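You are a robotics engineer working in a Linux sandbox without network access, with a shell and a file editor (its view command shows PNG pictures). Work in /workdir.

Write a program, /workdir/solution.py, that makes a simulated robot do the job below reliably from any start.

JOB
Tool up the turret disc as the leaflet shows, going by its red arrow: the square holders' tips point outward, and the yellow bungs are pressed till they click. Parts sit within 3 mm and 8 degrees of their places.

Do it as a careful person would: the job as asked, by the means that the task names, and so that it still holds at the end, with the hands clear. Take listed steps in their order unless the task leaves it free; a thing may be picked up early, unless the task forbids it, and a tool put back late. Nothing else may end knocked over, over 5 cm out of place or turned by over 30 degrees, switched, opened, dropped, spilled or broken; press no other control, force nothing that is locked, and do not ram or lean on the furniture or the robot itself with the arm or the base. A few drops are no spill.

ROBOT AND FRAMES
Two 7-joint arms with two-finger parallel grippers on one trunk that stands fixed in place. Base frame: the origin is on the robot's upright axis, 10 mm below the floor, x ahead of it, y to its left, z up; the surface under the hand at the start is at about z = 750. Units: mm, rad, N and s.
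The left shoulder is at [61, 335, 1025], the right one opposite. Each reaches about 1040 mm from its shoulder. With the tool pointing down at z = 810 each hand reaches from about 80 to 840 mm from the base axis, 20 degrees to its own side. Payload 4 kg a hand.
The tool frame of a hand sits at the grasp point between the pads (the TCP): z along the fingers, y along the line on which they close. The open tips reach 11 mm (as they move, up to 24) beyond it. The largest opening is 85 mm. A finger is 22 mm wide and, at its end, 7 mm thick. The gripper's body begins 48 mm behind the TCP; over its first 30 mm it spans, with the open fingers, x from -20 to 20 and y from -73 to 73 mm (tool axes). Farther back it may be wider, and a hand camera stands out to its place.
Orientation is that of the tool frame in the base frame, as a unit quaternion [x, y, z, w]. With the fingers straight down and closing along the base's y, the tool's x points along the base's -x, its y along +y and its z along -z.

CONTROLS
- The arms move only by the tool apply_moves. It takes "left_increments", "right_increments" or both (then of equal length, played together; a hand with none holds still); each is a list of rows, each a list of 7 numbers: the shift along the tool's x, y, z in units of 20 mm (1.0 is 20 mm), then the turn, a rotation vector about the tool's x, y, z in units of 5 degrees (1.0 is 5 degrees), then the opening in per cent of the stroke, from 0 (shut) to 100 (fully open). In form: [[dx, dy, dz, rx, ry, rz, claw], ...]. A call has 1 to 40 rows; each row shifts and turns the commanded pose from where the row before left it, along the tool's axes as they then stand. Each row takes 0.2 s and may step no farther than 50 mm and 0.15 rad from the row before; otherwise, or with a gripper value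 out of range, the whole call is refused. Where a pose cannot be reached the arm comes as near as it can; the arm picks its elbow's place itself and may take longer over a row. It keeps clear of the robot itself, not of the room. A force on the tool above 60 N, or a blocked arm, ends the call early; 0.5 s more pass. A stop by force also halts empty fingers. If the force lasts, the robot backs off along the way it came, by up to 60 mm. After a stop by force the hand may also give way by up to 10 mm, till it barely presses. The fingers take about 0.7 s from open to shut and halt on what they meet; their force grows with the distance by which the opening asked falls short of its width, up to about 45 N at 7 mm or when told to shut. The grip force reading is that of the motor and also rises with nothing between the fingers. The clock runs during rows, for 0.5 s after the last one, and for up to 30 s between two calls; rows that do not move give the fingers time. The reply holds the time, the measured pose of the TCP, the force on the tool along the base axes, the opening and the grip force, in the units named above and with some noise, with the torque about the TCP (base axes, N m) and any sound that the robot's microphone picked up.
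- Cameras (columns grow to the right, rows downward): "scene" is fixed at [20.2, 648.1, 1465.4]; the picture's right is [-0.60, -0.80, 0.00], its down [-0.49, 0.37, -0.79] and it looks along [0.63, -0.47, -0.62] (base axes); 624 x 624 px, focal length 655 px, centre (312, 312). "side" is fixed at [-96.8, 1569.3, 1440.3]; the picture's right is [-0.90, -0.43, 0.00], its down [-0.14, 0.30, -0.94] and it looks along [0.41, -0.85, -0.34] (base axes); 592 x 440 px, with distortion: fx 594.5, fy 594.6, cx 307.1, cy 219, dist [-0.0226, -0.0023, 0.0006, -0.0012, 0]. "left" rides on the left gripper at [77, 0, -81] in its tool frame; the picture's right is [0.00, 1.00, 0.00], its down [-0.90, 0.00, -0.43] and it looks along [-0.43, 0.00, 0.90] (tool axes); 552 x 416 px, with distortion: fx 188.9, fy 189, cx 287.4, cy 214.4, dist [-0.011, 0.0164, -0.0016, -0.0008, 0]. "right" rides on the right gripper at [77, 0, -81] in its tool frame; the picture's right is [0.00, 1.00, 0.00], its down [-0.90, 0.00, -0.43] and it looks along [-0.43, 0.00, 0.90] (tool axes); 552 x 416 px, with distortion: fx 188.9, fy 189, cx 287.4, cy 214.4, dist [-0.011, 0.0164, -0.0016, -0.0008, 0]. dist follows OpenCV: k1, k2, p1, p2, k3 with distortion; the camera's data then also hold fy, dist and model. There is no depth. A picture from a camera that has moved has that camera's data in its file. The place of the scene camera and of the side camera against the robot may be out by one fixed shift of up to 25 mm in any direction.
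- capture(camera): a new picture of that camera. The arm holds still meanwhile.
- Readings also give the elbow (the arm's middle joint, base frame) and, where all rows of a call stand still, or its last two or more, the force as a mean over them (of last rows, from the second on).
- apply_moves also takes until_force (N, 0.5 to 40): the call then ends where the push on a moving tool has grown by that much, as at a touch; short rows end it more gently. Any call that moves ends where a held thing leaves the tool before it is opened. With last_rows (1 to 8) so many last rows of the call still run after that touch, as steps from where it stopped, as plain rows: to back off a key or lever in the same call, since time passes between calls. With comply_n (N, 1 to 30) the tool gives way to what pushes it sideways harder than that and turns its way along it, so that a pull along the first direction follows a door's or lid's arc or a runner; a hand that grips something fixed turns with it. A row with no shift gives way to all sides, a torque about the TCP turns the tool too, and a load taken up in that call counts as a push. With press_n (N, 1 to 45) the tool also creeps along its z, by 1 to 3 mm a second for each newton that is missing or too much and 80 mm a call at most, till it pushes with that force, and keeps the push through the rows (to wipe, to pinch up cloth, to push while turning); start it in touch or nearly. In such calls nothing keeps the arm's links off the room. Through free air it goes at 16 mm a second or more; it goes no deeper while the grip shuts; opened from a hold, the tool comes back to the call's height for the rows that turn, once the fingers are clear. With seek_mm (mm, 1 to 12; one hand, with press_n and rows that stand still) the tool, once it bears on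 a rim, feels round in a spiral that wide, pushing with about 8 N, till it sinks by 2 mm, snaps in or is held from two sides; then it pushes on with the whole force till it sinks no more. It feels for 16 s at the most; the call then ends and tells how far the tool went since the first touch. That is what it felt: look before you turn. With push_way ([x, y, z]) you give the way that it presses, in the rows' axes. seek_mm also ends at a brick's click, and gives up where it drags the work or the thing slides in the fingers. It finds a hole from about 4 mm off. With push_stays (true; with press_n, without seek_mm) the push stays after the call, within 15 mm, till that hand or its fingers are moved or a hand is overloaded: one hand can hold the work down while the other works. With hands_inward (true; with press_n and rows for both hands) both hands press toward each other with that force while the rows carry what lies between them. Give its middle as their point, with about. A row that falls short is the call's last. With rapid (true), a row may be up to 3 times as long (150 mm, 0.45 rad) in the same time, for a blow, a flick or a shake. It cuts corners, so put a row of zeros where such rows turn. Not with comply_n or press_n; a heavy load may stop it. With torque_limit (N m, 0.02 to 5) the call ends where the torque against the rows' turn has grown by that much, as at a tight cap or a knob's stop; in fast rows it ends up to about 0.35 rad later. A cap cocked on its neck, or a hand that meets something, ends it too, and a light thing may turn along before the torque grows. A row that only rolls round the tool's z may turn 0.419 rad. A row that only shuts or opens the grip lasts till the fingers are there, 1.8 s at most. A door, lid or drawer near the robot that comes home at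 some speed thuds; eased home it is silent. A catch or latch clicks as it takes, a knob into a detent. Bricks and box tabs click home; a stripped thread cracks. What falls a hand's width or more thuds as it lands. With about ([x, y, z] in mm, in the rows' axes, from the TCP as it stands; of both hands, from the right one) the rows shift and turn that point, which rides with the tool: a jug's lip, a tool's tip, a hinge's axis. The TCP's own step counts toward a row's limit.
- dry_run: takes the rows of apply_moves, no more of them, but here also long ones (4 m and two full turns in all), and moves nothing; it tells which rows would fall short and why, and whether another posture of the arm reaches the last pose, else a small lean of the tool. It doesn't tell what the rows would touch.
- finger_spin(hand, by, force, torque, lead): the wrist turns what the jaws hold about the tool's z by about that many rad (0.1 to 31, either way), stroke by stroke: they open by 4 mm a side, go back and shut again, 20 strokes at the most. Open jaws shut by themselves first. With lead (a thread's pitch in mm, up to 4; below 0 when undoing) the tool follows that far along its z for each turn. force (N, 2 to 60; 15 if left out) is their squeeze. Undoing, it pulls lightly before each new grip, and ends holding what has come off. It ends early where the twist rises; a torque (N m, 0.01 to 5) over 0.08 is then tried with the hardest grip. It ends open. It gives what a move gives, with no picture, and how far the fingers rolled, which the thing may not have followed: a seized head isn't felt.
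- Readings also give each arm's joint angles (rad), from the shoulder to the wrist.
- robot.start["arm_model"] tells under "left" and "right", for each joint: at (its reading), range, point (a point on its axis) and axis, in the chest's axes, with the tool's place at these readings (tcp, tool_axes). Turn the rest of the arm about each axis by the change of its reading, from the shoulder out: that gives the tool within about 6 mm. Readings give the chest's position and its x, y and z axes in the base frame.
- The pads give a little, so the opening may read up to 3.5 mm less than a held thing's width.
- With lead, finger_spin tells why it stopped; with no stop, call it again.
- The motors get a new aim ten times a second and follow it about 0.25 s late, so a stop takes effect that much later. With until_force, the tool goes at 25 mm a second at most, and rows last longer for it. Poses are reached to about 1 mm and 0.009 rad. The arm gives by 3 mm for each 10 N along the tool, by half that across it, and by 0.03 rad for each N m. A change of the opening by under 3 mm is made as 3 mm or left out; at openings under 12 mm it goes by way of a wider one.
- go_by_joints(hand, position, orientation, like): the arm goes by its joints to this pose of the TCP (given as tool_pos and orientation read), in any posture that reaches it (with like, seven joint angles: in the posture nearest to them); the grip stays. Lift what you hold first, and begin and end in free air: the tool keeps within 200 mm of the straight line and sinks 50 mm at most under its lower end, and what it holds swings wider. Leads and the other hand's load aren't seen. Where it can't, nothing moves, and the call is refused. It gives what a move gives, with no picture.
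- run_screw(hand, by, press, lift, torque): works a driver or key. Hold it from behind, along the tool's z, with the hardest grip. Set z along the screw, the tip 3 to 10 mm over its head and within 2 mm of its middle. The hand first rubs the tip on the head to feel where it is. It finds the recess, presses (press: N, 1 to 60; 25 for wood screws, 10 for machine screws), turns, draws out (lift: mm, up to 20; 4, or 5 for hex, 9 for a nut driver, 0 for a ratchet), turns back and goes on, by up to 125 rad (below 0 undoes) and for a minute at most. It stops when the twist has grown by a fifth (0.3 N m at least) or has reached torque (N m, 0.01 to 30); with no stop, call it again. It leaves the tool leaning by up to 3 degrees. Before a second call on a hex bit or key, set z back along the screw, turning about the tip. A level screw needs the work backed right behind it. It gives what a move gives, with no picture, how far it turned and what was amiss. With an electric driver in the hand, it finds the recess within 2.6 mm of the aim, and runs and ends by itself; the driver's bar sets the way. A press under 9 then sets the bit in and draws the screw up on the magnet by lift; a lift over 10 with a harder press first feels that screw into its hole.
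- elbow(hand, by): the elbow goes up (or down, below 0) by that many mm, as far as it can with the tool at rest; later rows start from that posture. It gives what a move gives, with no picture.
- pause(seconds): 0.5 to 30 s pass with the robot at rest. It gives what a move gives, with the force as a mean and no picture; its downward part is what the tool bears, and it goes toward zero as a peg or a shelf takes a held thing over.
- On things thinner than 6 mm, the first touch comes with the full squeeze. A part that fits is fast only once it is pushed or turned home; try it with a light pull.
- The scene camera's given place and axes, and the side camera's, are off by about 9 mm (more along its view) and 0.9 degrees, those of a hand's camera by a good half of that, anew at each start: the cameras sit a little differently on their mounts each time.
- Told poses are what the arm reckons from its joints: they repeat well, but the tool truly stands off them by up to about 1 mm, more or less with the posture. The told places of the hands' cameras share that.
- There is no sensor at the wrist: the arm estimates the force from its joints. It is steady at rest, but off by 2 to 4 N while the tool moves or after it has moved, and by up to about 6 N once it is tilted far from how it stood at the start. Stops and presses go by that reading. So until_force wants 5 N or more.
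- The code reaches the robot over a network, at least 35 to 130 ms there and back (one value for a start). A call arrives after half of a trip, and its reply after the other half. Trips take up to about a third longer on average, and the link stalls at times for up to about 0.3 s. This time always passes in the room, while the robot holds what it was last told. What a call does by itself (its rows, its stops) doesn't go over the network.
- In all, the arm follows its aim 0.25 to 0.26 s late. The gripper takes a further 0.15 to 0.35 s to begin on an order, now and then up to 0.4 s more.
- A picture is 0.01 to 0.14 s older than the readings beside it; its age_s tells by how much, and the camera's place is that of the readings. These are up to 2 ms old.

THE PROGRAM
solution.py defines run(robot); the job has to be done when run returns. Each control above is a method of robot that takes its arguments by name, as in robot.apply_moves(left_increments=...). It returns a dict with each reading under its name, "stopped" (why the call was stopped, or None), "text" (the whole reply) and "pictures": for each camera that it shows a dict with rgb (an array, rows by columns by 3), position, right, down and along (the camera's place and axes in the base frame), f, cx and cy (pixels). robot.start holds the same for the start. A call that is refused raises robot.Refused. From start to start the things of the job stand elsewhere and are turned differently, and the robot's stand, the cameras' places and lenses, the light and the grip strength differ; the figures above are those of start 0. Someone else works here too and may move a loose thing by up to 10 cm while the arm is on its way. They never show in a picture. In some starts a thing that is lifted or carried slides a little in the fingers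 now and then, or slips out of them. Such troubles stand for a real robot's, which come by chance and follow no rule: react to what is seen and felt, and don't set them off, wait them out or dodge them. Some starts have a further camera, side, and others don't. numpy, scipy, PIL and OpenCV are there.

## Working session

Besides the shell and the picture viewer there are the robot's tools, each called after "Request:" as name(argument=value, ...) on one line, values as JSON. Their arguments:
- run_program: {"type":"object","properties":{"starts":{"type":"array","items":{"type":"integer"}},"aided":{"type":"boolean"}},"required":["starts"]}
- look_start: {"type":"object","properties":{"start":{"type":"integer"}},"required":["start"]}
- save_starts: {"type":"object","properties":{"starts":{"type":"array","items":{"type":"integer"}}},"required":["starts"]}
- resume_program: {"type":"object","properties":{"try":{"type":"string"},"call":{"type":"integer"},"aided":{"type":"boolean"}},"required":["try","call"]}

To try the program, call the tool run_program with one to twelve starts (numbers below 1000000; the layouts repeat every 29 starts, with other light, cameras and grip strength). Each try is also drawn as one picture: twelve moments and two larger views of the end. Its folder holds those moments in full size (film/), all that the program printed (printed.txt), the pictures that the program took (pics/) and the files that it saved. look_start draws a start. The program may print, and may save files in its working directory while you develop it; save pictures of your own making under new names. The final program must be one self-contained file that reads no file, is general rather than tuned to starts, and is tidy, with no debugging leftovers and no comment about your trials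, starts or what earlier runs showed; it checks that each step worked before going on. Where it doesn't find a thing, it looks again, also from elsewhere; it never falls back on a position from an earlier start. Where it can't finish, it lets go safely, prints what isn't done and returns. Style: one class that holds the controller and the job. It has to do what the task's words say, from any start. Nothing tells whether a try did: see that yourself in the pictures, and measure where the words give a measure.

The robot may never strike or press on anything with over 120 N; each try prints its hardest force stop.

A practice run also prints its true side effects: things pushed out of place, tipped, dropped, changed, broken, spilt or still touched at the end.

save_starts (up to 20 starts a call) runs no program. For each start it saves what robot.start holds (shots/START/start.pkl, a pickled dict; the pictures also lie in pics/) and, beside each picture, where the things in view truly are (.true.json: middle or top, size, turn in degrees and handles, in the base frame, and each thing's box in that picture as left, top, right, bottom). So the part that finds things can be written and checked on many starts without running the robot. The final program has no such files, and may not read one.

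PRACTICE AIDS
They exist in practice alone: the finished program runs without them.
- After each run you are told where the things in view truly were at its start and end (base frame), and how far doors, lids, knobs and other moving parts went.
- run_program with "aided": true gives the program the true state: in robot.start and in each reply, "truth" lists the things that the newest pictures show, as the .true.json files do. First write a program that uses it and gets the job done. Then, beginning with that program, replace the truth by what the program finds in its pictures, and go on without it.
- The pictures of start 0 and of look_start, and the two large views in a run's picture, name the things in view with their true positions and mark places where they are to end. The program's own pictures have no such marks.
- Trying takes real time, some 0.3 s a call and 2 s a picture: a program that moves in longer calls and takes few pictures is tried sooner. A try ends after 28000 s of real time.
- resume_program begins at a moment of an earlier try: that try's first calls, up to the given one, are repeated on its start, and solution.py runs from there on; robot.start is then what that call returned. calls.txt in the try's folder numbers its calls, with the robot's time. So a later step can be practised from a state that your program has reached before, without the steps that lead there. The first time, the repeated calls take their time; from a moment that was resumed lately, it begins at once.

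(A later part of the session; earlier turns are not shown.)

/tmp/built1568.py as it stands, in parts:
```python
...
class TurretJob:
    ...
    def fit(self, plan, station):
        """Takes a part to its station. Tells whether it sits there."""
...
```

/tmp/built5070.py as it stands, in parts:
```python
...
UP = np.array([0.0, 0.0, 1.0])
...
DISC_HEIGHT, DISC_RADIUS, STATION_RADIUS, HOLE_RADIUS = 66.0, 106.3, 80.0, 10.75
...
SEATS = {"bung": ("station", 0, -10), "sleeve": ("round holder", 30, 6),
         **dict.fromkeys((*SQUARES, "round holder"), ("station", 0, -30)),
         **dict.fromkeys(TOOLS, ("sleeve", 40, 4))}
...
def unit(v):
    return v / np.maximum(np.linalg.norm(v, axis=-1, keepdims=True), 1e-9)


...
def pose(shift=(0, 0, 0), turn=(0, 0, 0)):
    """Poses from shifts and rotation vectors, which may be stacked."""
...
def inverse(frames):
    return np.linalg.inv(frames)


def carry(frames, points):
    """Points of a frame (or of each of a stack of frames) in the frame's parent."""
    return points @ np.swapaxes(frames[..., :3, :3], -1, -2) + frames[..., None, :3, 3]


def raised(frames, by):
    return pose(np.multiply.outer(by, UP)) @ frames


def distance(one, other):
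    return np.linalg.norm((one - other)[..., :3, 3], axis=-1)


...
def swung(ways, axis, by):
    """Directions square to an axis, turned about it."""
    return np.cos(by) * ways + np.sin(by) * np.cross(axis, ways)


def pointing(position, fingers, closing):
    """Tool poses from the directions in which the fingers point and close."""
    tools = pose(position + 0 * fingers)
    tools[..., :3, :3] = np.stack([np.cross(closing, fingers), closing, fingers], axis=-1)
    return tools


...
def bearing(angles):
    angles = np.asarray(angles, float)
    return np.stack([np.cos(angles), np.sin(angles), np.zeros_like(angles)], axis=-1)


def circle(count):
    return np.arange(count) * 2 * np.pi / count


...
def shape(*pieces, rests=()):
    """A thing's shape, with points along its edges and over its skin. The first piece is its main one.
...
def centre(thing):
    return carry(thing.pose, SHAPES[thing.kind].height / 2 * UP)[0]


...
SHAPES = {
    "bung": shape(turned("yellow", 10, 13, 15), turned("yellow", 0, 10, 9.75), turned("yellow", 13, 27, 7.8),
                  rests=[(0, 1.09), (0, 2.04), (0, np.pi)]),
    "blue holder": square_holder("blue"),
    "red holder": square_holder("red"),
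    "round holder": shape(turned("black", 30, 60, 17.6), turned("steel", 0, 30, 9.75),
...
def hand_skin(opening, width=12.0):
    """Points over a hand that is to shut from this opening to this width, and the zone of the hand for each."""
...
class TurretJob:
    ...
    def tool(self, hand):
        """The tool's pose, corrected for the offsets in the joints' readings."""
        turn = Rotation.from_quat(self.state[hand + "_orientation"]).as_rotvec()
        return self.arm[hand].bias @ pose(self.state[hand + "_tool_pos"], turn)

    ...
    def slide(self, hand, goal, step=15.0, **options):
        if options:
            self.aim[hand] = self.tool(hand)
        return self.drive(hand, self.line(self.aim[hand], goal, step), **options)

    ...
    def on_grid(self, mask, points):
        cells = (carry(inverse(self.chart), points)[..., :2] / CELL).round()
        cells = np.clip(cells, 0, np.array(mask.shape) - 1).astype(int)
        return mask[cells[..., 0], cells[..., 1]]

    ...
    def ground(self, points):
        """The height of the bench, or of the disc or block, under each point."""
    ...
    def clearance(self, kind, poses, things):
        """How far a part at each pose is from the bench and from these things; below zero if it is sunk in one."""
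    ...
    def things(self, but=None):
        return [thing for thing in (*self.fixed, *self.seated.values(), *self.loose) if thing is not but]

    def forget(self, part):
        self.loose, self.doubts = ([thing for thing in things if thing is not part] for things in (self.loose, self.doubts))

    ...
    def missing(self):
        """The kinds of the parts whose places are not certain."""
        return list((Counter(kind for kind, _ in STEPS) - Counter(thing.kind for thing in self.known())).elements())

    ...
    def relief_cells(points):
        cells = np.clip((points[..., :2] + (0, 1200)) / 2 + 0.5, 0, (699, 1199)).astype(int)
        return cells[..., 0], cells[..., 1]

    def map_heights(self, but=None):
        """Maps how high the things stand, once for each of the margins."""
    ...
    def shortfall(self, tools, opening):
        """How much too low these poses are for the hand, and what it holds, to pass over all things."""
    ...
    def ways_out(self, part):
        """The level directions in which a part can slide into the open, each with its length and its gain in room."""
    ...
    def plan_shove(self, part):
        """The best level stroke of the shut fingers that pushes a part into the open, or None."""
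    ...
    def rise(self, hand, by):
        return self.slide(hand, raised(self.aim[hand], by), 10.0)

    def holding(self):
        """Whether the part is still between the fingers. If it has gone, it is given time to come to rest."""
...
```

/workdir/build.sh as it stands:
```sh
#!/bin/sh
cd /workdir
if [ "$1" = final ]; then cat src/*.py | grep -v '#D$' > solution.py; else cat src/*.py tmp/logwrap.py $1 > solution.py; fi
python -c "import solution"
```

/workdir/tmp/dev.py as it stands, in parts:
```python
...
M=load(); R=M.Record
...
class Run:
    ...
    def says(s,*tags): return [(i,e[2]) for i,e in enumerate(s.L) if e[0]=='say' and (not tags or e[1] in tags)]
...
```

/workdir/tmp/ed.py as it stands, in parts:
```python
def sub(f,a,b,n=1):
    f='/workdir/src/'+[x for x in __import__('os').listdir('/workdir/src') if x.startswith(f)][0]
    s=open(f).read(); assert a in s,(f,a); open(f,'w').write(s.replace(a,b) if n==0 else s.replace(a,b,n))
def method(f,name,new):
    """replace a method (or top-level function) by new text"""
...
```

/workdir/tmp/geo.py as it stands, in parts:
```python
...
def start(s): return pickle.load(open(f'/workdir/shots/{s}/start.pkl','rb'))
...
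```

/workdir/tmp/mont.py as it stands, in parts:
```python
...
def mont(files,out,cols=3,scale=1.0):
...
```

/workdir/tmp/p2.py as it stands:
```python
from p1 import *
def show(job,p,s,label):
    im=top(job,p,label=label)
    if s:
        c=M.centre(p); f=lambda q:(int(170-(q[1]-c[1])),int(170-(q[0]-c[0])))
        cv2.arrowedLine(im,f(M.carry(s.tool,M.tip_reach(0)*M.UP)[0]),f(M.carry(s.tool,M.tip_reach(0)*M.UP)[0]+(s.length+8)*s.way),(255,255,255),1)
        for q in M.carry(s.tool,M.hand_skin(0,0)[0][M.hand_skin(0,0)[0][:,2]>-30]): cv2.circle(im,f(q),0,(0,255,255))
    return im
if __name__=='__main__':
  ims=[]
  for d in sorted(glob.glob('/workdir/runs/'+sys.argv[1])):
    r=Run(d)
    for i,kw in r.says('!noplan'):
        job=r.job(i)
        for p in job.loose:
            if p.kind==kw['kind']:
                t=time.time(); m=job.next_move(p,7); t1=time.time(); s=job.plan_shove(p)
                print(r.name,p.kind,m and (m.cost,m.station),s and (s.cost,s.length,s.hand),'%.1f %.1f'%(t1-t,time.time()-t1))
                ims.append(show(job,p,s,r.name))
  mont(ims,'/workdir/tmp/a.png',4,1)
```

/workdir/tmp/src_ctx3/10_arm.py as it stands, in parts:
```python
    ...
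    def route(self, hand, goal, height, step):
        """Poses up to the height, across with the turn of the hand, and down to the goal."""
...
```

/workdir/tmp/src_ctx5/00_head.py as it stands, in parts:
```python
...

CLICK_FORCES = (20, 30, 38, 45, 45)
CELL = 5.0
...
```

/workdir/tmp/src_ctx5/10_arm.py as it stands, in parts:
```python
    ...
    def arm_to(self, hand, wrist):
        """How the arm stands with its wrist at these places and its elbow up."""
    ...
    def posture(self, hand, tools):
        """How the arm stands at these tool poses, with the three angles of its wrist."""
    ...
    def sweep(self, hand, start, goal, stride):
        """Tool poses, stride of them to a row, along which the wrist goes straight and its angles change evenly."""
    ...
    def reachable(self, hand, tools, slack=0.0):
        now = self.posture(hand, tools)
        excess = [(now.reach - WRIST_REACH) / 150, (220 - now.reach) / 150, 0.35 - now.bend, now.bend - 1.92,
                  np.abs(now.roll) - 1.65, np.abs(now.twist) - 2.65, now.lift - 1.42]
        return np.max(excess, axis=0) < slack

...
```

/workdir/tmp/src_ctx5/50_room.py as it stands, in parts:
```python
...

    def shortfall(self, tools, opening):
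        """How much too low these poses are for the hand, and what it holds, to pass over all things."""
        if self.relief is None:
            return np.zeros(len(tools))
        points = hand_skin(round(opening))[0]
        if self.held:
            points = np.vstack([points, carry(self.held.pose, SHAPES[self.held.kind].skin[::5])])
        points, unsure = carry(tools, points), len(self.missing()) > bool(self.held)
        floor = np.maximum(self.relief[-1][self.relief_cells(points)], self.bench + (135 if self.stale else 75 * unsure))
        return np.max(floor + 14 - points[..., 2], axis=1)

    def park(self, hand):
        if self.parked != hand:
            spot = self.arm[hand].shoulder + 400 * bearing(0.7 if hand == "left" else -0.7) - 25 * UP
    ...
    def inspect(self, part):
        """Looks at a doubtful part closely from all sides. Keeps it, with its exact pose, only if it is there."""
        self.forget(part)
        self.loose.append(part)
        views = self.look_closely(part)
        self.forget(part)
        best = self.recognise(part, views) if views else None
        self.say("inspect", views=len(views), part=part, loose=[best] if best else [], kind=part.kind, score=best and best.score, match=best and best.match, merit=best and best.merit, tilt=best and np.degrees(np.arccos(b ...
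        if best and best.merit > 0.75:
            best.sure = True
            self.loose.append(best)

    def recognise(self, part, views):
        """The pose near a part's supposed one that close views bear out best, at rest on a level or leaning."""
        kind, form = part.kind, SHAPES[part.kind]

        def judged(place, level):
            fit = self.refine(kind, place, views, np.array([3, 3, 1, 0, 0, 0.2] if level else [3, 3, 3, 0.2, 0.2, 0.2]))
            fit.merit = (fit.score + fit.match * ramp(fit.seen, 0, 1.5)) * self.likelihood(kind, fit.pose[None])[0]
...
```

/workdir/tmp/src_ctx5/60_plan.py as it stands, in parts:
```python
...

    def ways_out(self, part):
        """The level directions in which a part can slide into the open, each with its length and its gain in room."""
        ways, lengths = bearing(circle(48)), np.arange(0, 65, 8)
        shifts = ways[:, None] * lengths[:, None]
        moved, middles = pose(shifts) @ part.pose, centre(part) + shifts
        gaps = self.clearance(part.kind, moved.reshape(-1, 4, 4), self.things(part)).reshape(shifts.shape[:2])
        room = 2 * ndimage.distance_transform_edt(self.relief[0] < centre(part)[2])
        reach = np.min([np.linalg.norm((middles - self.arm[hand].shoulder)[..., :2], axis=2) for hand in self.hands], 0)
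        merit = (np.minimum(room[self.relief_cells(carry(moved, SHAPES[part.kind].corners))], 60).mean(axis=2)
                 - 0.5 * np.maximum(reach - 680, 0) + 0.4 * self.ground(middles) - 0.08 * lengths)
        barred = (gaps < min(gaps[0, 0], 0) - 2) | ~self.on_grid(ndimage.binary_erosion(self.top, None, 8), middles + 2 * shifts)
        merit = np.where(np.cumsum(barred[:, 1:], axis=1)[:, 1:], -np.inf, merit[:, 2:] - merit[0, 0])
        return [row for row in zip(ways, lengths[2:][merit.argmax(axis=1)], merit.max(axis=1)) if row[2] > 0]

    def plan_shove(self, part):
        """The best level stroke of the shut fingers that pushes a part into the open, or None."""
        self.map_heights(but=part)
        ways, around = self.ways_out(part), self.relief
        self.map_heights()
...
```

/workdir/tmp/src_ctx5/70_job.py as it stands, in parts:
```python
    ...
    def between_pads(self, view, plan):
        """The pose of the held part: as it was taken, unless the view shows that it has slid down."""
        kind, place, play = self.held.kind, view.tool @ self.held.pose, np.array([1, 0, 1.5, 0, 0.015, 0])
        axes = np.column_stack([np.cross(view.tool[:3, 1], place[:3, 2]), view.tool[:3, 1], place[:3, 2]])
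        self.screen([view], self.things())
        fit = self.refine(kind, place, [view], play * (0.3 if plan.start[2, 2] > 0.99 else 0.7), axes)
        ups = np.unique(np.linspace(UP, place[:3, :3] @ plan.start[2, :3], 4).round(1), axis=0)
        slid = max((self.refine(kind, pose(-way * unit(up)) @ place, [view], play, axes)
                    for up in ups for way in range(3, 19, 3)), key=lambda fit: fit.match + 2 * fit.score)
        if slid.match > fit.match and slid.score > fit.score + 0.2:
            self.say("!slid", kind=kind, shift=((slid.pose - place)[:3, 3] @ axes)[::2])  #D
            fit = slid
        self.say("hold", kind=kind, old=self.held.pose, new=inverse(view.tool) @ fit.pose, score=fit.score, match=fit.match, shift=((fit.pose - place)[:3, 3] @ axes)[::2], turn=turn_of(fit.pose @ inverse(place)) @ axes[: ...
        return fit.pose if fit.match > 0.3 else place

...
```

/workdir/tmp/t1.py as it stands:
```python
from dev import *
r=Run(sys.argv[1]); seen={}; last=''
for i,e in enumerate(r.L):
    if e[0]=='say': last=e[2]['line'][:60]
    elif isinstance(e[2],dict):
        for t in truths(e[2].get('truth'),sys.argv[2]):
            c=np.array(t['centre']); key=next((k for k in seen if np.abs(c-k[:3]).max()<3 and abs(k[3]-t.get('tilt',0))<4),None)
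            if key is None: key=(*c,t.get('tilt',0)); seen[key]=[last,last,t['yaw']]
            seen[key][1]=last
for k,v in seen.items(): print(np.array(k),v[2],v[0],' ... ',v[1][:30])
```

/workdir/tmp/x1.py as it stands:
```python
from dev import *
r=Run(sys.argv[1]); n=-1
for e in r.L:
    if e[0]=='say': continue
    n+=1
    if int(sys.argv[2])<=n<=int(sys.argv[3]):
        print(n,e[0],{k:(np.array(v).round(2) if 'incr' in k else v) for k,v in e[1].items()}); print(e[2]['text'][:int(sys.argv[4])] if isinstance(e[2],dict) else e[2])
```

```bash
cd /workdir && grep -n -A40 "plan.*kind=reamer" runs/021_start41/notes.txt | cut -c1-150 | head -40; python tmp/t1.py 021_start41 reamer | cut -c1-150
```

```text
121:plan t=871 c374 kind=reamer station=7 hand=right cost=0.54 tilts=0.0 0.0 15.0 15.0
122-sight t=874 c376 kind=reamer score=0.44 match=0.23 shift=0.0 -0.1
123-inspect t=902 c385 views=4 loose=1 kind=reamer score=0.71 match=0.64 merit=1.20 tilt=0.000
124:plan t=902 c385 kind=reamer station=7 hand=right cost=0.55 tilts=0.0 0.0 15.0 15.0
125-sight t=913 c387 kind=reamer score=0.46 match=0.48 shift=0.0 -0.3
126-grip t=918 c389 width=15.60 want=15.20
127-inject t=930 c395 
128-!lost t=930 c395 kind=reamer width=0.000 z=210.77
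129-survey t=968 c423 views=13 fixed=5 loose=1 wanted=1
130-inspect t=1007 c433 views=4 loose=1 kind=reamer score=0.59 match=0.66 merit=1.24 tilt=73.00
131:plan t=1007 c433 kind=reamer station=None hand=right cost=9.64 tilts=73.0 88.8 17.0 1.2
132-sight t=1020 c436 kind=reamer score=0.55 match=0.73 shift=-0.0 0.1
133-grip t=1024 c438 width=16.10 want=15.20
134-hold t=1030 c441 kind=reamer score=0.058 match=0.53 shift=-0.1 0.1 turn=0.000
135-down t=1035 c443 off=0.2 0.1 1.9
136-inspect t=1065 c454 views=4 loose=1 kind=reamer score=0.53 match=0.58 merit=1.10 tilt=88.39
137:plan t=1065 c454 kind=reamer station=7 hand=right cost=2.64 tilts=88.4 0.0 35.9 52.5
138-!wide t=1073 c456 kind=reamer old=0.24 new=0.36
139-sight t=1073 c456 kind=reamer score=0.25 match=0.36 shift=-8.1 -4.5
140-grip t=1078 c458 width=15.60 want=15.20
141-inject t=1088 c464 
142-!lost t=1088 c464 kind=reamer width=0.000 z=131.58
143-survey t=1128 c492 views=13 fixed=5 loose=1 wanted=1
144-inspect t=1167 c501 views=4 loose=1 kind=reamer score=0.29 match=0.20 merit=0.49 tilt=163.27
145-inspect t=1193 c510 views=4 loose=1 kind=reamer score=0.18 match=0.22 merit=0.39 tilt=88.81
146-inspect t=1231 c520 views=4 loose=1 kind=reamer score=0.23 match=0.21 merit=0.43 tilt=0.000
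147-inspect t=1253 c528 views=4 loose=1 kind=reamer score=0.061 match=0.24 merit=0.30 tilt=88.81
148-survey t=1291 c555 views=13 fixed=5 loose=1 wanted=1
149-inspect t=1332 c564 views=4 loose=1 kind=reamer score=0.19 match=0.24 merit=0.41 tilt=21.52
150-inspect t=1366 c574 views=4 loose=1 kind=reamer score=0.079 match=0.27 merit=0.35 tilt=88.81
151-inspect t=1409 c585 views=4 loose=1 kind=reamer score=0.31 match=0.25 merit=0.53 tilt=50.57
152-inspect t=1436 c593 views=4 loose=1 kind=reamer score=0.19 match=0.23 merit=0.42 tilt=44.54
153-survey t=1476 c620 views=13 fixed=5 loose=1 wanted=1
154-inspect t=1511 c628 views=4 loose=1 kind=reamer score=0.33 match=0.26 merit=0.53 tilt=8.40
155-inspect t=1544 c638 views=4 loose=1 kind=reamer score=0.26 match=0.27 merit=0.49 tilt=38.09
156-inspect t=1575 c647 views=4 loose=1 kind=reamer score=0.24 match=0.22 merit=0.46 tilt=180.00
157-inspect t=1602 c656 views=4 loose=1 kind=reamer score=0.18 match=0.19 merit=0.38 tilt=149.96
158-tips t=1632 c665 kind=blue holder score=0.74 match=0.69 turn=0.0 0.0 -0.3
159-tips t=1662 c675 kind=red holder score=0.62 match=0.56 turn=0.0 0.0 0.3
160-!end t=1667 c676 
[ 827. -287.  807.    0.] -75.0   ...  sight t=913 c387 kind=reamer s
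[ 826. -287.  847.    0.] -75.0 grip t=918 c389 width=15.60 want=15.20  ...  grip t=918 c389 width=15.60 wa
[ 708. -128.  939.    5.] -53.0 grip t=918 c389 width=15.60 want=15.20  ...  grip t=918 c389 width=15.60 wa
[708. -52. 843.  74.] 128.0 grip t=918 c389 width=15.60 want=15.20  ...  sight t=1020 c436 kind=reamer 
[708. -51. 859.  73.] 127.0 grip t=1024 c438 width=16.10 want=15.20  ...  grip t=1024 c438 width=16.10 w
[ 563. -307.  784.   89.] 45.0 grip t=1024 c438 width=16.10 want=15.20  ...  grip t=1024 c438 width=16.10 w
[ 562. -307.  775.   89.] 45.0 hold t=1030 c441 kind=reamer score=0.058 match=0.53 shift=-0  ...  hold t=1030 c441 kind=reamer s
[ 562. -307.  755.   89.] 45.0 hold t=1030 c441 kind=reamer score=0.058 match=0.53 shift=-0  ...  hold t=1030 c441 kind=reamer s
[ 566. -303.  755.   89.] 44.0 down t=1035 c443 off=0.2 0.1 1.9  ...  sight t=1073 c456 kind=reamer 
[ 559. -308.  755.   89.] 45.0 sight t=1073 c456 kind=reamer score=0.25 match=0.36 shift=-8  ...  sight t=1073 c456 kind=reamer 
[ 560. -308.  769.   89.] 45.0 grip t=1078 c458 width=15.60 want=15.20  ...  grip t=1078 c458 width=15.60 w
[ 521. -300.  780.   89.] 47.0 grip t=1078 c458 width=15.60 want=15.20  ...  grip t=1078 c458 width=15.60 w
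[ 311. -430.   21.   89.] 55.0 grip t=1078 c458 width=15.60 want=15.20  ...  grip t=1078 c458 width=15.60 w
[ 222. -520.   15.   88.] -147.0 grip t=1078 c458 width=15.60 want=15.20  ...  grip t=1078 c458 width=15.60 w
[ 168. -547.   15.   88.] 13.0 grip t=1078 c458 width=15.60 want=15.20  ...  tips t=1662 c675 kind=red hold
```

```bash
cd /workdir && grep -n "sleeve\|shove\|cross" runs/021_start56/notes.txt | cut -c1-130 | sed -n 1,70p; python tmp/t1.py 021_start56 sleeve | cut -c1-120 | tail -14
```

```text
32:inspect t=538 c227 views=4 loose=1 kind=sleeve score=0.72 match=0.77 merit=1.49 tilt=0.000
114:plan t=1187 c487 kind=sleeve station=2 hand=right cost=1.10 tilts=0.0 0.0 0.0 0.0
115:sight t=1204 c490 kind=sleeve score=0.61 match=0.70 shift=0.8 -0.3
118:!lost t=1218 c498 kind=sleeve width=0.000 z=167.04
120:inspect t=1298 c536 views=4 loose=1 kind=sleeve score=0.66 match=0.78 merit=1.44 tilt=180.00
121:plan t=1298 c536 kind=sleeve station=2 hand=right cost=1.01 tilts=0.0 0.0 0.0 0.0
122:sight t=1327 c538 kind=sleeve score=0.61 match=0.73 shift=0.2 0.4
124:hold t=1336 c543 kind=sleeve score=0.70 match=0.70 shift=-0.1 -0.2 turn=-0.000
127:seated t=1347 c548 kind=sleeve score=0.61 match=0.87 shift=0.2 -0.0 -0.4 home=True
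128:plan t=1347 c548 kind=sleeve station=4 hand=right cost=2.03 tilts=0.0 0.0 15.0 15.0
129:sight t=1360 c550 kind=sleeve score=0.64 match=0.78 shift=0.5 -0.0
131:hold t=1370 c555 kind=sleeve score=0.52 match=0.79 shift=-0.1 -0.0 turn=-0.000
134:seated t=1381 c560 kind=sleeve score=0.79 match=0.87 shift=0.0 -0.1 0.0 home=True
135:!shove t=1381 c560 kind=sleeve cost=0.12 length=56
136:inspect t=1426 c573 views=4 loose=1 kind=sleeve score=0.69 match=0.71 merit=1.39 tilt=180.00
137:plan t=1426 c573 kind=sleeve station=None hand=left cost=8.44 tilts=180.0 81.4 45.0 53.6
138:sight t=1444 c577 kind=sleeve score=0.57 match=0.75 shift=-0.1 0.5
140:!lost t=1453 c581 kind=sleeve width=0.000 z=105.46
142:inspect t=1530 c617 views=4 loose=1 kind=sleeve score=0.73 match=0.79 merit=1.52 tilt=180.00
143:plan t=1530 c617 kind=sleeve station=None hand=right cost=7.94 tilts=180.0 81.4 45.0 53.6
144:sight t=1535 c619 kind=sleeve score=0.50 match=0.70 shift=-0.3 0.1
146:!lost t=1544 c623 kind=sleeve width=0.000 z=30.85
148:inspect t=1626 c660 views=4 loose=1 kind=sleeve score=0.58 match=0.69 merit=1.27 tilt=81.36
149:!shove t=1626 c660 kind=sleeve cost=-1.50 length=16
150:inspect t=1689 c676 views=4 loose=1 kind=sleeve score=0.55 match=0.75 merit=1.30 tilt=83.40
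151:!shove t=1689 c676 kind=sleeve cost=5.19 length=16
152:inspect t=1737 c690 views=4 loose=1 kind=sleeve score=0.39 match=0.66 merit=1.05 tilt=81.36
153:!shove t=1737 c690 kind=sleeve cost=6.52 length=16
154:inspect t=1783 c704 views=4 loose=1 kind=sleeve score=0.50 match=0.66 merit=1.16 tilt=81.36
155:!shove t=1783 c704 kind=sleeve cost=None length=None plan=None
156:!noplan t=1783 c704 kind=sleeve parts=1
168:!cross t=1927 c760 hand=right miss=156.07 stop=None odd=True
175:taker t=2032 c807 kind=sleeve score=0.49 match=0.83 shift=0.3 0.1
182:taker t=2062 c819 kind=sleeve score=0.68 match=0.81 shift=0.1 -0.1
[ 603. -214.  760.    0.] -145.0 plan t=384 c168 kind=bung station=6 hand=right cost=2.32 til  ...  grip t=1208 c492 wid
[559. -85. 775.   0.] -64.0 grip t=1208 c492 width=26.70 want=26.60  ...  grip t=1208 c492 width=26.70 w
[580. -91. 801.   1.] -67.0 grip t=1208 c492 width=26.70 want=26.60  ...  grip t=1208 c492 width=26.70 w
[610. -51. 760. 180.] 114.0 sight t=1444 c577 kind=sleeve score=0.57 match=0.75 shift=-0  ...  sight t=1444 c577 kind=sl
[ 785. -101.  832.    0.] 164.0 sight t=1444 c577 kind=sleeve score=0.57 match=0.75 shift=-0  ...  tips t=2126 c841 kind
[ 672. -102.  832.    0.] 175.0 sight t=1444 c577 kind=sleeve score=0.57 match=0.75 shift=-0  ...  tips t=2126 c841 kind
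[608. -51. 803. 171.] 113.0 grip t=1449 c579 width=20.00 want=19.40  ...  grip t=1449 c579 width=20.00 w
[527. -41. 762. 175.] 11.0 grip t=1449 c579 width=20.00 want=19.40  ...  grip t=1449 c579 width=20.00 w
[525. -37. 760. 180.] 34.0 !lost t=1453 c581 kind=sleeve width=0.000 z=105.46  ...  sight t=1535 c619 kind=sleeve 
[525. -38. 775. 180.] 34.0 grip t=1540 c621 width=20.00 want=19.40  ...  grip t=1540 c621 width=20.00 w
[619. -83. 756.  81.] 86.0 grip t=1540 c621 width=20.00 want=19.40  ...  !shove t=1626 c660 kind=sleeve
[633. -86. 756.  82.] 84.0 !shove t=1626 c660 kind=sleeve cost=-1.50 length=16  ...  !shove t=1737 c690 kind=sleeve
[632. -83. 757.  88.] 78.0 !shove t=1689 c676 kind=sleeve cost=5.19 length=16  ...  !shove t=1689 c676 kind=sleeve
[631. -78. 756.  82.] 77.0 !shove t=1737 c690 kind=sleeve cost=6.52 length=16  ...  tips t=2126 c841 kind=red hold
```

```bash
cd /workdir && cat > tmp/p3.py <<'E'
from p2 import *
ims=[]
for name in sys.argv[1:]:
  for d in sorted(glob.glob('/workdir/runs/'+name)):
    r=Run(d)
    for i,kw in r.says('!shove'):
        job=r.job(i)
        p=min((p for p in job.loose if p.kind==kw['kind']),key=lambda p:M.distance(p.pose,kw['part'].pose))
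        ims.append(show(job,p,kw['plan'],r.name+' old'))
        t=time.time(); s=job.plan_shove(p); print(r.name,p.kind,M.centre(p),p.pose[:3,2],s and (s.cost,s.length,s.hand,s.way),'%.1f'%(time.time()-t))
        ims.append(show(job,p,s,'new'))
mont(ims,'/workdir/tmp/a.png',4,1)
E
python tmp/p3.py 021_start56; grep -l shove runs/*/notes.txt; python tmp/x1.py 021_start56 759 760 3000 | grep -v "^left_\|^chest" | cut -c1-400 | tail -70
```

```text
021_start56 sleeve [608.49 -31.68 760.56] [-0.  0. -1.] (np.float64(0.11599649486031768), np.int64(56), 'right', array([-0.38, -0.92,  0.  ])) 2.7
021_start56 sleeve [618.5  -82.67 755.8 ] [-0.98  0.15  0.15] (np.float64(-1.4960402302709042), np.int64(16), 'left', array([ 0.92, -0.38,  0.  ])) 1.6
021_start56 sleeve [632.48 -85.56 756.97] [-0.96  0.25  0.12] (np.float64(5.190618089510114), np.int64(16), 'right', array([-0.5 ,  0.87,  0.  ])) 0.7
021_start56 sleeve [632.57 -83.97 755.69] [-0.96  0.24  0.15] (np.float64(6.523931528360593), np.int64(16), 'right', array([-0.5 ,  0.87,  0.  ])) 0.9
021_start56 sleeve [630.31 -77.74 754.96] [-0.93  0.33  0.15] None 0.6
runs/021_start56/notes.txt
759 pause {'seconds': 4}
t: 1924.9
right_tool_pos: [670.4, -103.0, 1061.3]
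right_orientation: [0.99, 0.138, 0.004, -0.001]
right_ft_force: [1.2, 1.0, -0.8]
right_mean force: [1.18, 1.08, -0.82]
right_torque: [-0.18, 0.22, 0.11]
right_gripper_width: 0.0
right_finger_force: 34.2
right_joint angles: [0.374, 1.054, 0.689, 0.045, -0.674, 2.044, -0.063]
right_elbow: [404.9, -202.0, 1228.9]
stops so far: 1
760 apply_moves {'right_increments': array([[-1.35, -0.04,  0.18, -0.06, -0.72, -0.09,  0.  ],
       [-1.34, -0.05,  0.27, -0.06, -0.72, -0.09,  0.  ],
       [-0.85, -0.24,  0.58, -0.02, -0.13, -0.19,  0.  ],
       [-0.41, -0.28,  0.58, -0.  ,  0.19, -0.2 ,  0.  ],
       [-0.21, -0.31,  0.56,  0.01,  0.35, -0.2 ,  0.  ],
       [-0.1 , -0.33,  0.54,  0.01,  0.44, -0.21,  0.  ],
       [-0.03, -0.35,  0.51,  0.02,  0.5 , -0.22,  0.  ],
       [ 0.01, -0.37,  0.48,  0.02,  0.54, -0.23,  0.  ],
       [ 0.04, -0.39,  0.44,  0.03,  0.58, -0.23,  0.  ],
       [ 0.06, -0.41,  0.4 ,  0.03,  0.6 , -0.24,  0.  ],
       [ 0.08, -0.44,  0.36,  0.04,  0.62, -0.25,  0.  ],
       [ 0.08, -0.46,  0.32,  0.05,  0.64, -0.26,  0.  ],
       [ 0.09, -0.49,  0.28,  0.06,  0.65, -0.26,  0.  ],
       [ 0.  ,  0.  ,  0.  ,  0.  , -0.  , -0.  ,  0.  ],
       [ 0.  ,  0.  ,  0.  ,  0.  , -0.  , -0.  ,  0.  ]])}
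t: 1926.6
right_tool_pos: [667.0, -103.8, 1061.0]
right_orientation: [0.99, 0.138, -0.001, 0.0]
right_ft_force: [2.6, 0.4, 1.2]
right_torque: [-0.11, 0.42, 0.15]
right_gripper_width: 0.0
right_finger_force: 34.6
right_joint angles: [0.382, 1.045, 0.691, 0.075, -0.667, 2.04, -0.051]
right_elbow: [402.3, -200.1, 1231.9]
right hand out of reach, approached as far as the arm can: row 1 (row 1: joint 4, 6 at its end (1 is at the shoulder); short by 21.0 mm and 0.052 rad)
right joints allow a turn about the tool's z of: [2.967, -2.967]
stops so far: 1
```

View /workdir/tmp/a.png

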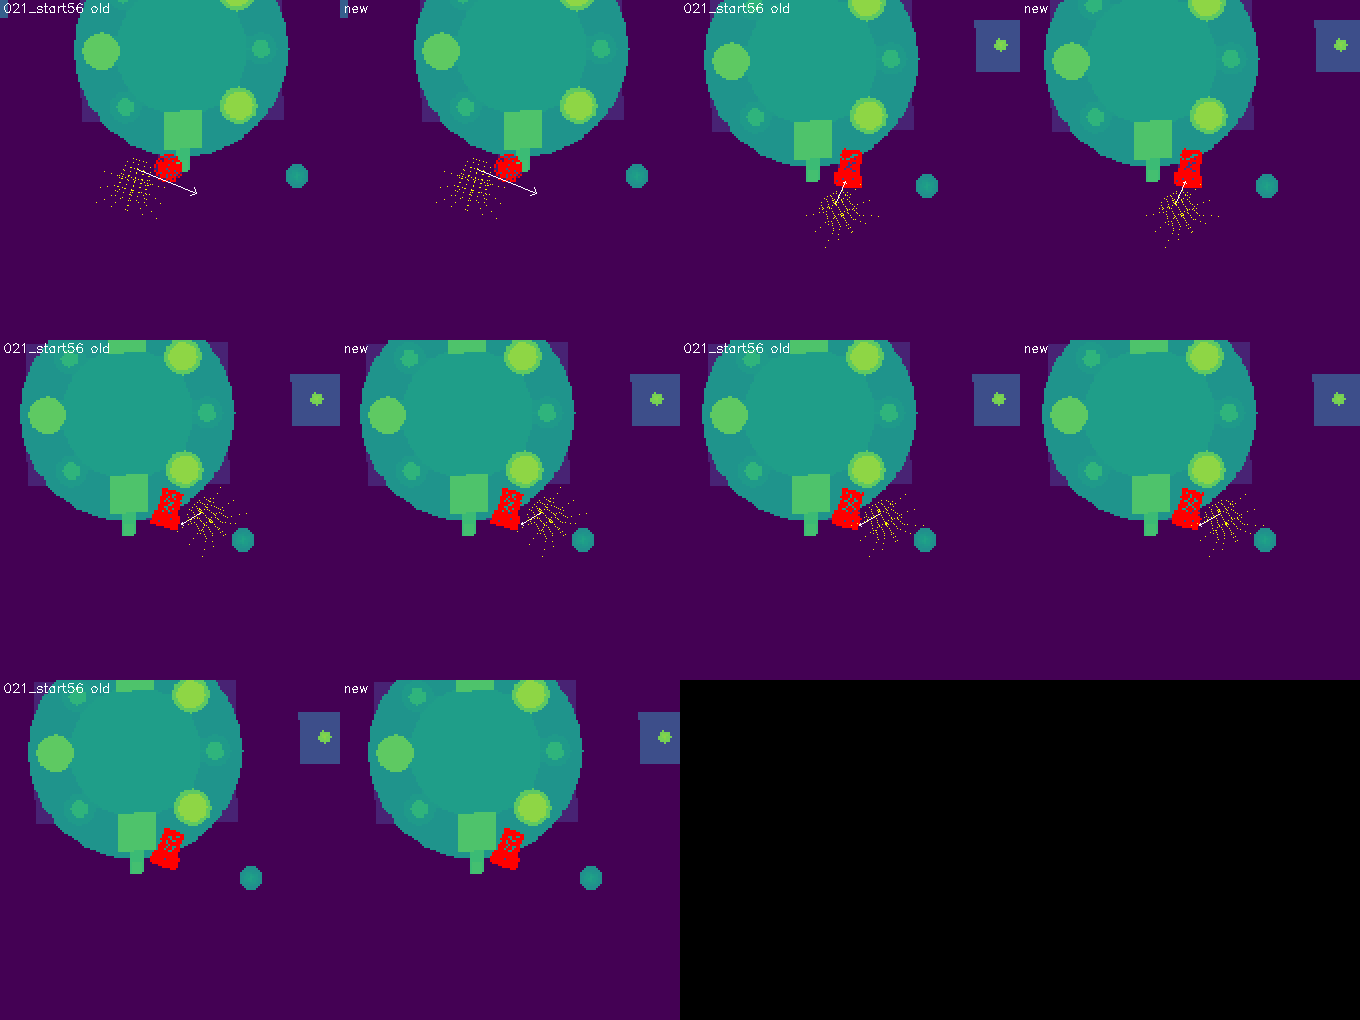

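```bash
cd /workdir && cat tmp/ed.py && cat > tmp/e1.py <<'E'
from ed import *
method('10','sweep','''    def sweep(self, hand, start, goal, stride):
        """Tool poses, stride of them to a row, along which the wrist's angles change evenly.

        The wrist goes straight. With a part in the fingers, these go straight instead, as far as the arm allows."""
        ends, arm = self.posture(hand, np.array([start, goal])), self.arm[hand]
        angles = np.column_stack([ends.roll, ends.bend, ends.twist])
        rows = int(max(distance(start, goal) / 10 / stride, np.linalg.norm(np.ptp(angles, axis=0)) / 0.11)) + 1
        wrists, chord, angles = (np.linspace(*pair, rows * stride + 1)[1:]
                                 for pair in (ends.wrist - arm.shoulder, (start[:3, 3], goal[:3, 3]), angles))
        nearest, tools = min(*np.linalg.norm((ends.wrist - arm.shoulder)[:, :2], axis=1), 400), None
        for _ in range(10 if self.held else 1):
            wrists[:, :2] *= np.maximum(nearest / np.linalg.norm(wrists[:, :2], axis=1, keepdims=True), 1)
            now = self.arm_to(hand, arm.shoulder + wrists)
            hinge = swung(now.level, now.forearm, angles[:, :1])
            fingers = swung(now.forearm, hinge, -angles[:, 1:2])
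            way = pointing(now.wrist + arm.hand * fingers, fingers, swung(hinge, fingers, angles[:, 2:]))
            if tools is not None and not self.reachable(hand, way).all():
                break
            tools, wrists = way, wrists + 0.25 * (chord - way[:, :3, 3])
        return tools
''')
E
cd tmp && python e1.py && cat > r1.py <<'E'
from dev import *
# carry routes: least distance inside the bench's edge, heights
import scipy.ndimage as nd
rows=[]
for name in sys.argv[1:]:
  for d in sorted(glob.glob('/workdir/runs/'+name)):
    r=Run(d)
    for i,kw in r.says('plan'):
        p=kw['plan']; job=r.job(i); job.map_heights(but=min((q for q in job.loose if q.kind==p.part.kind),key=lambda q:M.distance(q.pose,p.part.pose)))
        job.held=R(kind=p.part.kind,hand=p.hand,pose=M.inverse(p.grasp),width=p.width,slipped=False)
        job.aim[p.hand]=M.raised(p.start@p.grasp,20)
        s=M.SEATS[p.part.kind]
        goal=M.raised(p.goal@p.grasp,s[1]-s[2]+36 if p.station else 30)
        T=np.array(job.route(p.hand,goal,p.width))
        edge=5*(nd.distance_transform_edt(job.top)-nd.distance_transform_edt(~job.top))
        e=job.on_grid(edge,T[:,:3,3]); z=M.carry(T@job.held.pose,M.SHAPES[p.part.kind].corners)[...,2].min(1)-job.bench
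        rows.append((min(e[0],e[-1])-e.min(),e.min(),len(T),z.mean(),z.max(),job.reachable(p.hand,T,0.06).all(),p.start[2,2]<0.9))
rows=np.array(rows,float)
for f in (0,1):
    q=rows[rows[:,6]==f]; print(f,len(q),'loss',np.percentile(q[:,0],[50,90,100]),'least',np.percentile(q[:,1],[0,10,50]),'rows',q[:,2].mean(),q[:,2].max(),'z',q[:,3].mean(),q[:,4].mean(),q[:,4].max(),'unreach',(q[:,5]==0).sum())
E
python r1.py '021_*' '022_start5*'; cp ../src/10_arm.py /tmp/new10.py; cp src_ctx5/10_arm.py ../src/; python r1.py '021_*' '022_start5*'; cp /tmp/new10.py ../src/10_arm.py
```

```text
def sub(f,a,b,n=1):
    f='/workdir/src/'+[x for x in __import__('os').listdir('/workdir/src') if x.startswith(f)][0]
    s=open(f).read(); assert a in s,(f,a); open(f,'w').write(s.replace(a,b) if n==0 else s.replace(a,b,n))
def method(f,name,new):
    """replace a method (or top-level function) by new text"""
    import re,os
    f='/workdir/src/'+[x for x in os.listdir('/workdir/src') if x.startswith(f)][0]
    s=open(f).read()
    m=re.search(r'^( *)(@\w+\n *)?def %s\(.*\n(?:(?:\1 +.*)?\n)*'%name,s,re.M); assert m,name
    old=m.group(0).rstrip('\n')
    open(f,'w').write(s[:m.start()]+new.strip('\n')+s[m.start()+len(old):] if new else s[:m.start()]+s[m.end():])
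0 126 loss [ 0.  0. 40.] least [ 55.  75. 165.] rows 16.841269841269842 54.0 z 80.72280824879675 116.06272949211545 157.90848588289225 unreach 0
1 39 loss [0. 0. 0.] least [ 10.  72. 120.] rows 31.205128205128204 61.0 z 64.84607769461913 92.81327250080814 186.41876785942543 unreach 0
0 126 loss [ 0.  5. 40.] least [ 50.   72.5 160. ] rows 16.873015873015873 54.0 z 79.34032307761578 116.03030904594601 179.31725870040668 unreach 0
1 39 loss [  5. 145. 265.] least [-80. -45.  85.] rows 31.743589743589745 58.0 z 60.92066612079725 92.85642216264182 181.70635846663413 unreach 0
```

```bash
cd /workdir/tmp && cat > e2.py <<'E'
from ed import *
sub('00',"CLICK_FORCES =","# The share of its length by which a part may slide down between the pads.\nSLIDE = 0.27\nCLICK_FORCES =")
method('50','shortfall','''    def shortfall(self, tools, opening):
        """How much too low these poses are for the hand, and what it holds, to pass over all things."""
        if self.relief is None:
            return np.zeros(len(tools))
        points = carry(tools, hand_skin(round(opening))[0]) - 14 * UP
        if self.held:
            form = SHAPES[self.held.kind]
            load = carry(tools @ self.held.pose, form.skin[::5]) - max(SLIDE * form.height, 14) * UP
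            points = np.concatenate([points, load], axis=1)
        unseen = 135 if self.stale else 75 * (len(self.missing()) > bool(self.held))
        floor = np.maximum(self.relief[-1][self.relief_cells(points)], self.bench + unseen)
        return np.max(floor - points[..., 2], axis=1)
''')
sub('70',"for up in ups for way in range(3, 19, 3)), key=lambda fit: fit.match + 2 * fit.score)",
 "for up in ups for way in np.arange(3, SLIDE * SHAPES[kind].height + 4, 3)),\n                   key=lambda fit: fit.match + 2 * fit.score)")
method('60','ways_out','''    def ways_out(self, part):
        """The level directions in which a part can slide into the open, each with its length and its gain in room."""
        ways, lengths = bearing(circle(48)), np.arange(0, 65, 8)
        shifts = ways[:, None] * lengths[:, None]
        moved, middles = pose(shifts) @ part.pose, centre(part) + shifts
        corners = carry(moved, SHAPES[part.kind].corners)
        gaps = self.clearance(part.kind, moved.reshape(-1, 4, 4), self.things(part)).reshape(shifts.shape[:2])
        free = self.relief[0] < centre(part)[2]
        room = 2 * ndimage.distance_transform_edt(free) - 4 * ndimage.distance_transform_edt(~free)
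        reach = np.min([np.linalg.norm((middles - self.arm[hand].shoulder)[..., :2], axis=2) for hand in self.hands], 0)
        fall = np.maximum(corners[..., 2].min() - self.ground(middles), 0)
        merit = (np.minimum(room[self.relief_cells(corners)], 60).mean(axis=2)
                 - 0.5 * np.maximum(reach - 680, 0) - 0.4 * fall - 0.08 * lengths)
        inland = self.on_grid(ndimage.binary_erosion(self.top, iterations=8), middles + 2 * shifts)
        barred = (gaps < min(gaps[0, 0], 0) - 2) | ~inland
        merit = np.where(np.cumsum(barred[:, 1:], axis=1)[:, 1:], -np.inf, merit[:, 2:] - merit[0, 0])
        return [row for row in zip(ways, lengths[2:][merit.argmax(axis=1)], merit.max(axis=1)) if row[2] > 0]
''')
sub('70','''        self.forget(part)
        self.map_heights()
        self.rise(hand, np.clip(self.shortfall(tool[None], opening)[0], 15, 45))
        return self.holding()
''','''        self.forget(part)
        self.lift(hand)
        return self.holding()

    def lift(self, hand):
        """Lifts the gripped part, after drawing it out if it lies partly under the disc."""
        middle, place = self.disc[:3, 3], self.tool(hand) @ self.held.pose
        points = carry(place, SHAPES[self.held.kind].skin) - middle
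        under = DISC_RADIUS + 2 - np.linalg.norm(points[:, :2], axis=1).min()
        if under > 0 and points[:, 2].max() < -25:
            self.say("!under", depth=under)  #D
            way = unit((self.tool(hand)[:3, 3] - middle) * (1, 1, 0))
            self.slide(hand, pose((1.3 * under + 3) * way) @ self.aim[hand], 5.0)
        self.map_heights()
        self.rise(hand, np.clip(self.shortfall(self.aim[hand][None], self.held.width)[0], 15, 45))
''')
E
python e2.py; cd ..; python tmp/p3.py 021_start56; python tmp/p2.py '01[5-9]_*'
```

```text
021_start56 sleeve [608.49 -31.68 760.56] [-0.  0. -1.] (np.float64(0.006621494860319467), np.int64(56), 'right', array([-0.38, -0.92,  0.  ])) 2.9
021_start56 sleeve [618.5  -82.67 755.8 ] [-0.98  0.15  0.15] (np.float64(1.2836210221379958), np.int64(56), 'right', array([-0.5 ,  0.87,  0.  ])) 3.0
021_start56 sleeve [632.48 -85.56 756.97] [-0.96  0.25  0.12] (np.float64(2.6013059175270437), np.int64(64), 'right', array([-0.5 ,  0.87,  0.  ])) 3.1
021_start56 sleeve [632.57 -83.97 755.69] [-0.96  0.24  0.15] (np.float64(3.156339608752131), np.int64(64), 'right', array([-0.5 ,  0.87,  0.  ])) 3.2
021_start56 sleeve [630.31 -77.74 754.96] [-0.93  0.33  0.15] None 3.6Traceback (most recent call last):
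  File "/workdir/tmp/p2.py", line 12, in <module>
    r=Run(d)
  File "/workdir/tmp/dev.py", line 15, in __init__
    s.L=pickle.load(open(s.d+'/log.pkl','rb'))
                    ~~~~^^^^^^^^^^^^^^^^^^^^^
FileNotFoundError: [Errno 2] No such file or directory: '/workdir/runs/015_start1/log.pkl'
```

```bash
cd /workdir && ./build.sh final && awk 'length>120{print FILENAME": "FNR": "$0}' solution.py; wc solution.py; cat > tmp/lint.py <<'E'
import ast,re,collections
src=open('/workdir/solution.py').read(); t=ast.parse(src)
words=collections.Counter(re.findall(r'\w+',src))
for n in ast.walk(t):
    if isinstance(n,ast.FunctionDef):
        if words[n.name]<2: print('unused def',n.name)
        st={x.id for x in ast.walk(n) if isinstance(x,ast.Name) and isinstance(x.ctx,ast.Store)}|{a.arg for a in n.args.args}
        ld={x.id for x in ast.walk(n) if isinstance(x,ast.Name) and isinstance(x.ctx,ast.Load)}
        if st-ld-{'_'}: print(n.name,'unused',st-ld-{'_'})
for n in t.body:
    if isinstance(n,(ast.Assign,)):
        for x in ast.walk(n.targets[0]):
            if isinstance(x,ast.Name) and words[x.id]<2: print('unused',x.id)
    if isinstance(n,(ast.Import,ast.ImportFrom)):
        for a in n.names:
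            if words[a.asname or a.name]<2: print('unused import',a.name)
attrs=collections.Counter(x.attr for x in ast.walk(t) if isinstance(x,ast.Attribute) and isinstance(x.ctx,ast.Load))
for x in ast.walk(t):
    if isinstance(x,ast.Attribute) and isinstance(x.ctx,ast.Store) and not attrs[x.attr]: print('attr',x.attr)
    if isinstance(x,ast.Call) and getattr(x.func,'id','')=='Record':
        for k in x.keywords:
            if k.arg and not attrs[k.arg]: print('field',k.arg)
print('no doc:',[n.name for n in ast.walk(t) if isinstance(n,ast.FunctionDef) and not ast.get_docstring(n) and n.col_offset<=4])
E
python tmp/lint.py
```

```text
solution.py: 974:             seeds = [seed for spots in groups for seed in self.seeds(kind, views, SHAPES[kind].rests, [spots] * 3)[:2 + len(spots) // 5]]
solution.py: 998:         points = carry(poses, np.vstack([form.core, form.corners[::1 + form.round], form.skin[::len(form.skin) // 120]]))
solution.py: 1021:             inside = [(points @ piece.normals.T - piece.offsets).max(axis=1) < 3 for piece in SHAPES[second.kind].pieces]
solution.py: 1050:         self.loose, self.doubts = ([thing for thing in things if thing is not part] for things in (self.loose, self.doubts))
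solution.py: 1372:         for (way, length, gain), share, lift, hand in product(sorted(ways, key=lambda row: -row[2]), (0, 0.4, -0.4, 0.9, -0.9),
solution.py: 1534:             if home(clicked) or (short() < depth - 1.5 or kind == "bung") and home(self.press(hand, forces[:1], comply_n=2)):
solution.py: 1632:         return [other for other in self.loose if other.sure and other is not part and distance(other.pose, place) < within]
 1724 11102 96945 solution.py
unused def __init__
line unused {'self'}
field own
no doc: ['unit', 'dot', 'inverse', 'raised', 'distance', 'turn_of', 'angle', 'bearing', 'circle', 'ramp', 'lattice', 'turned', 'box', 'centre', 'square_holder', 'block', 'run', '__init__', 'measure_arm', 'width', 'reachable', 'note', 'slide', 'lifted', 'look', 'project', 'on_plane', 'bench', 'outward', 'on_grid', 'rated', 'find_leaflet', 'things', 'forget', 'known', 'relief_cells', 'park', 'nearest_hand', 'look_closely', 'seat', 'rise', 'release', 'count', 'in_place', 'grip_cost', 'neighbours', 'on_disc', 'work']
```

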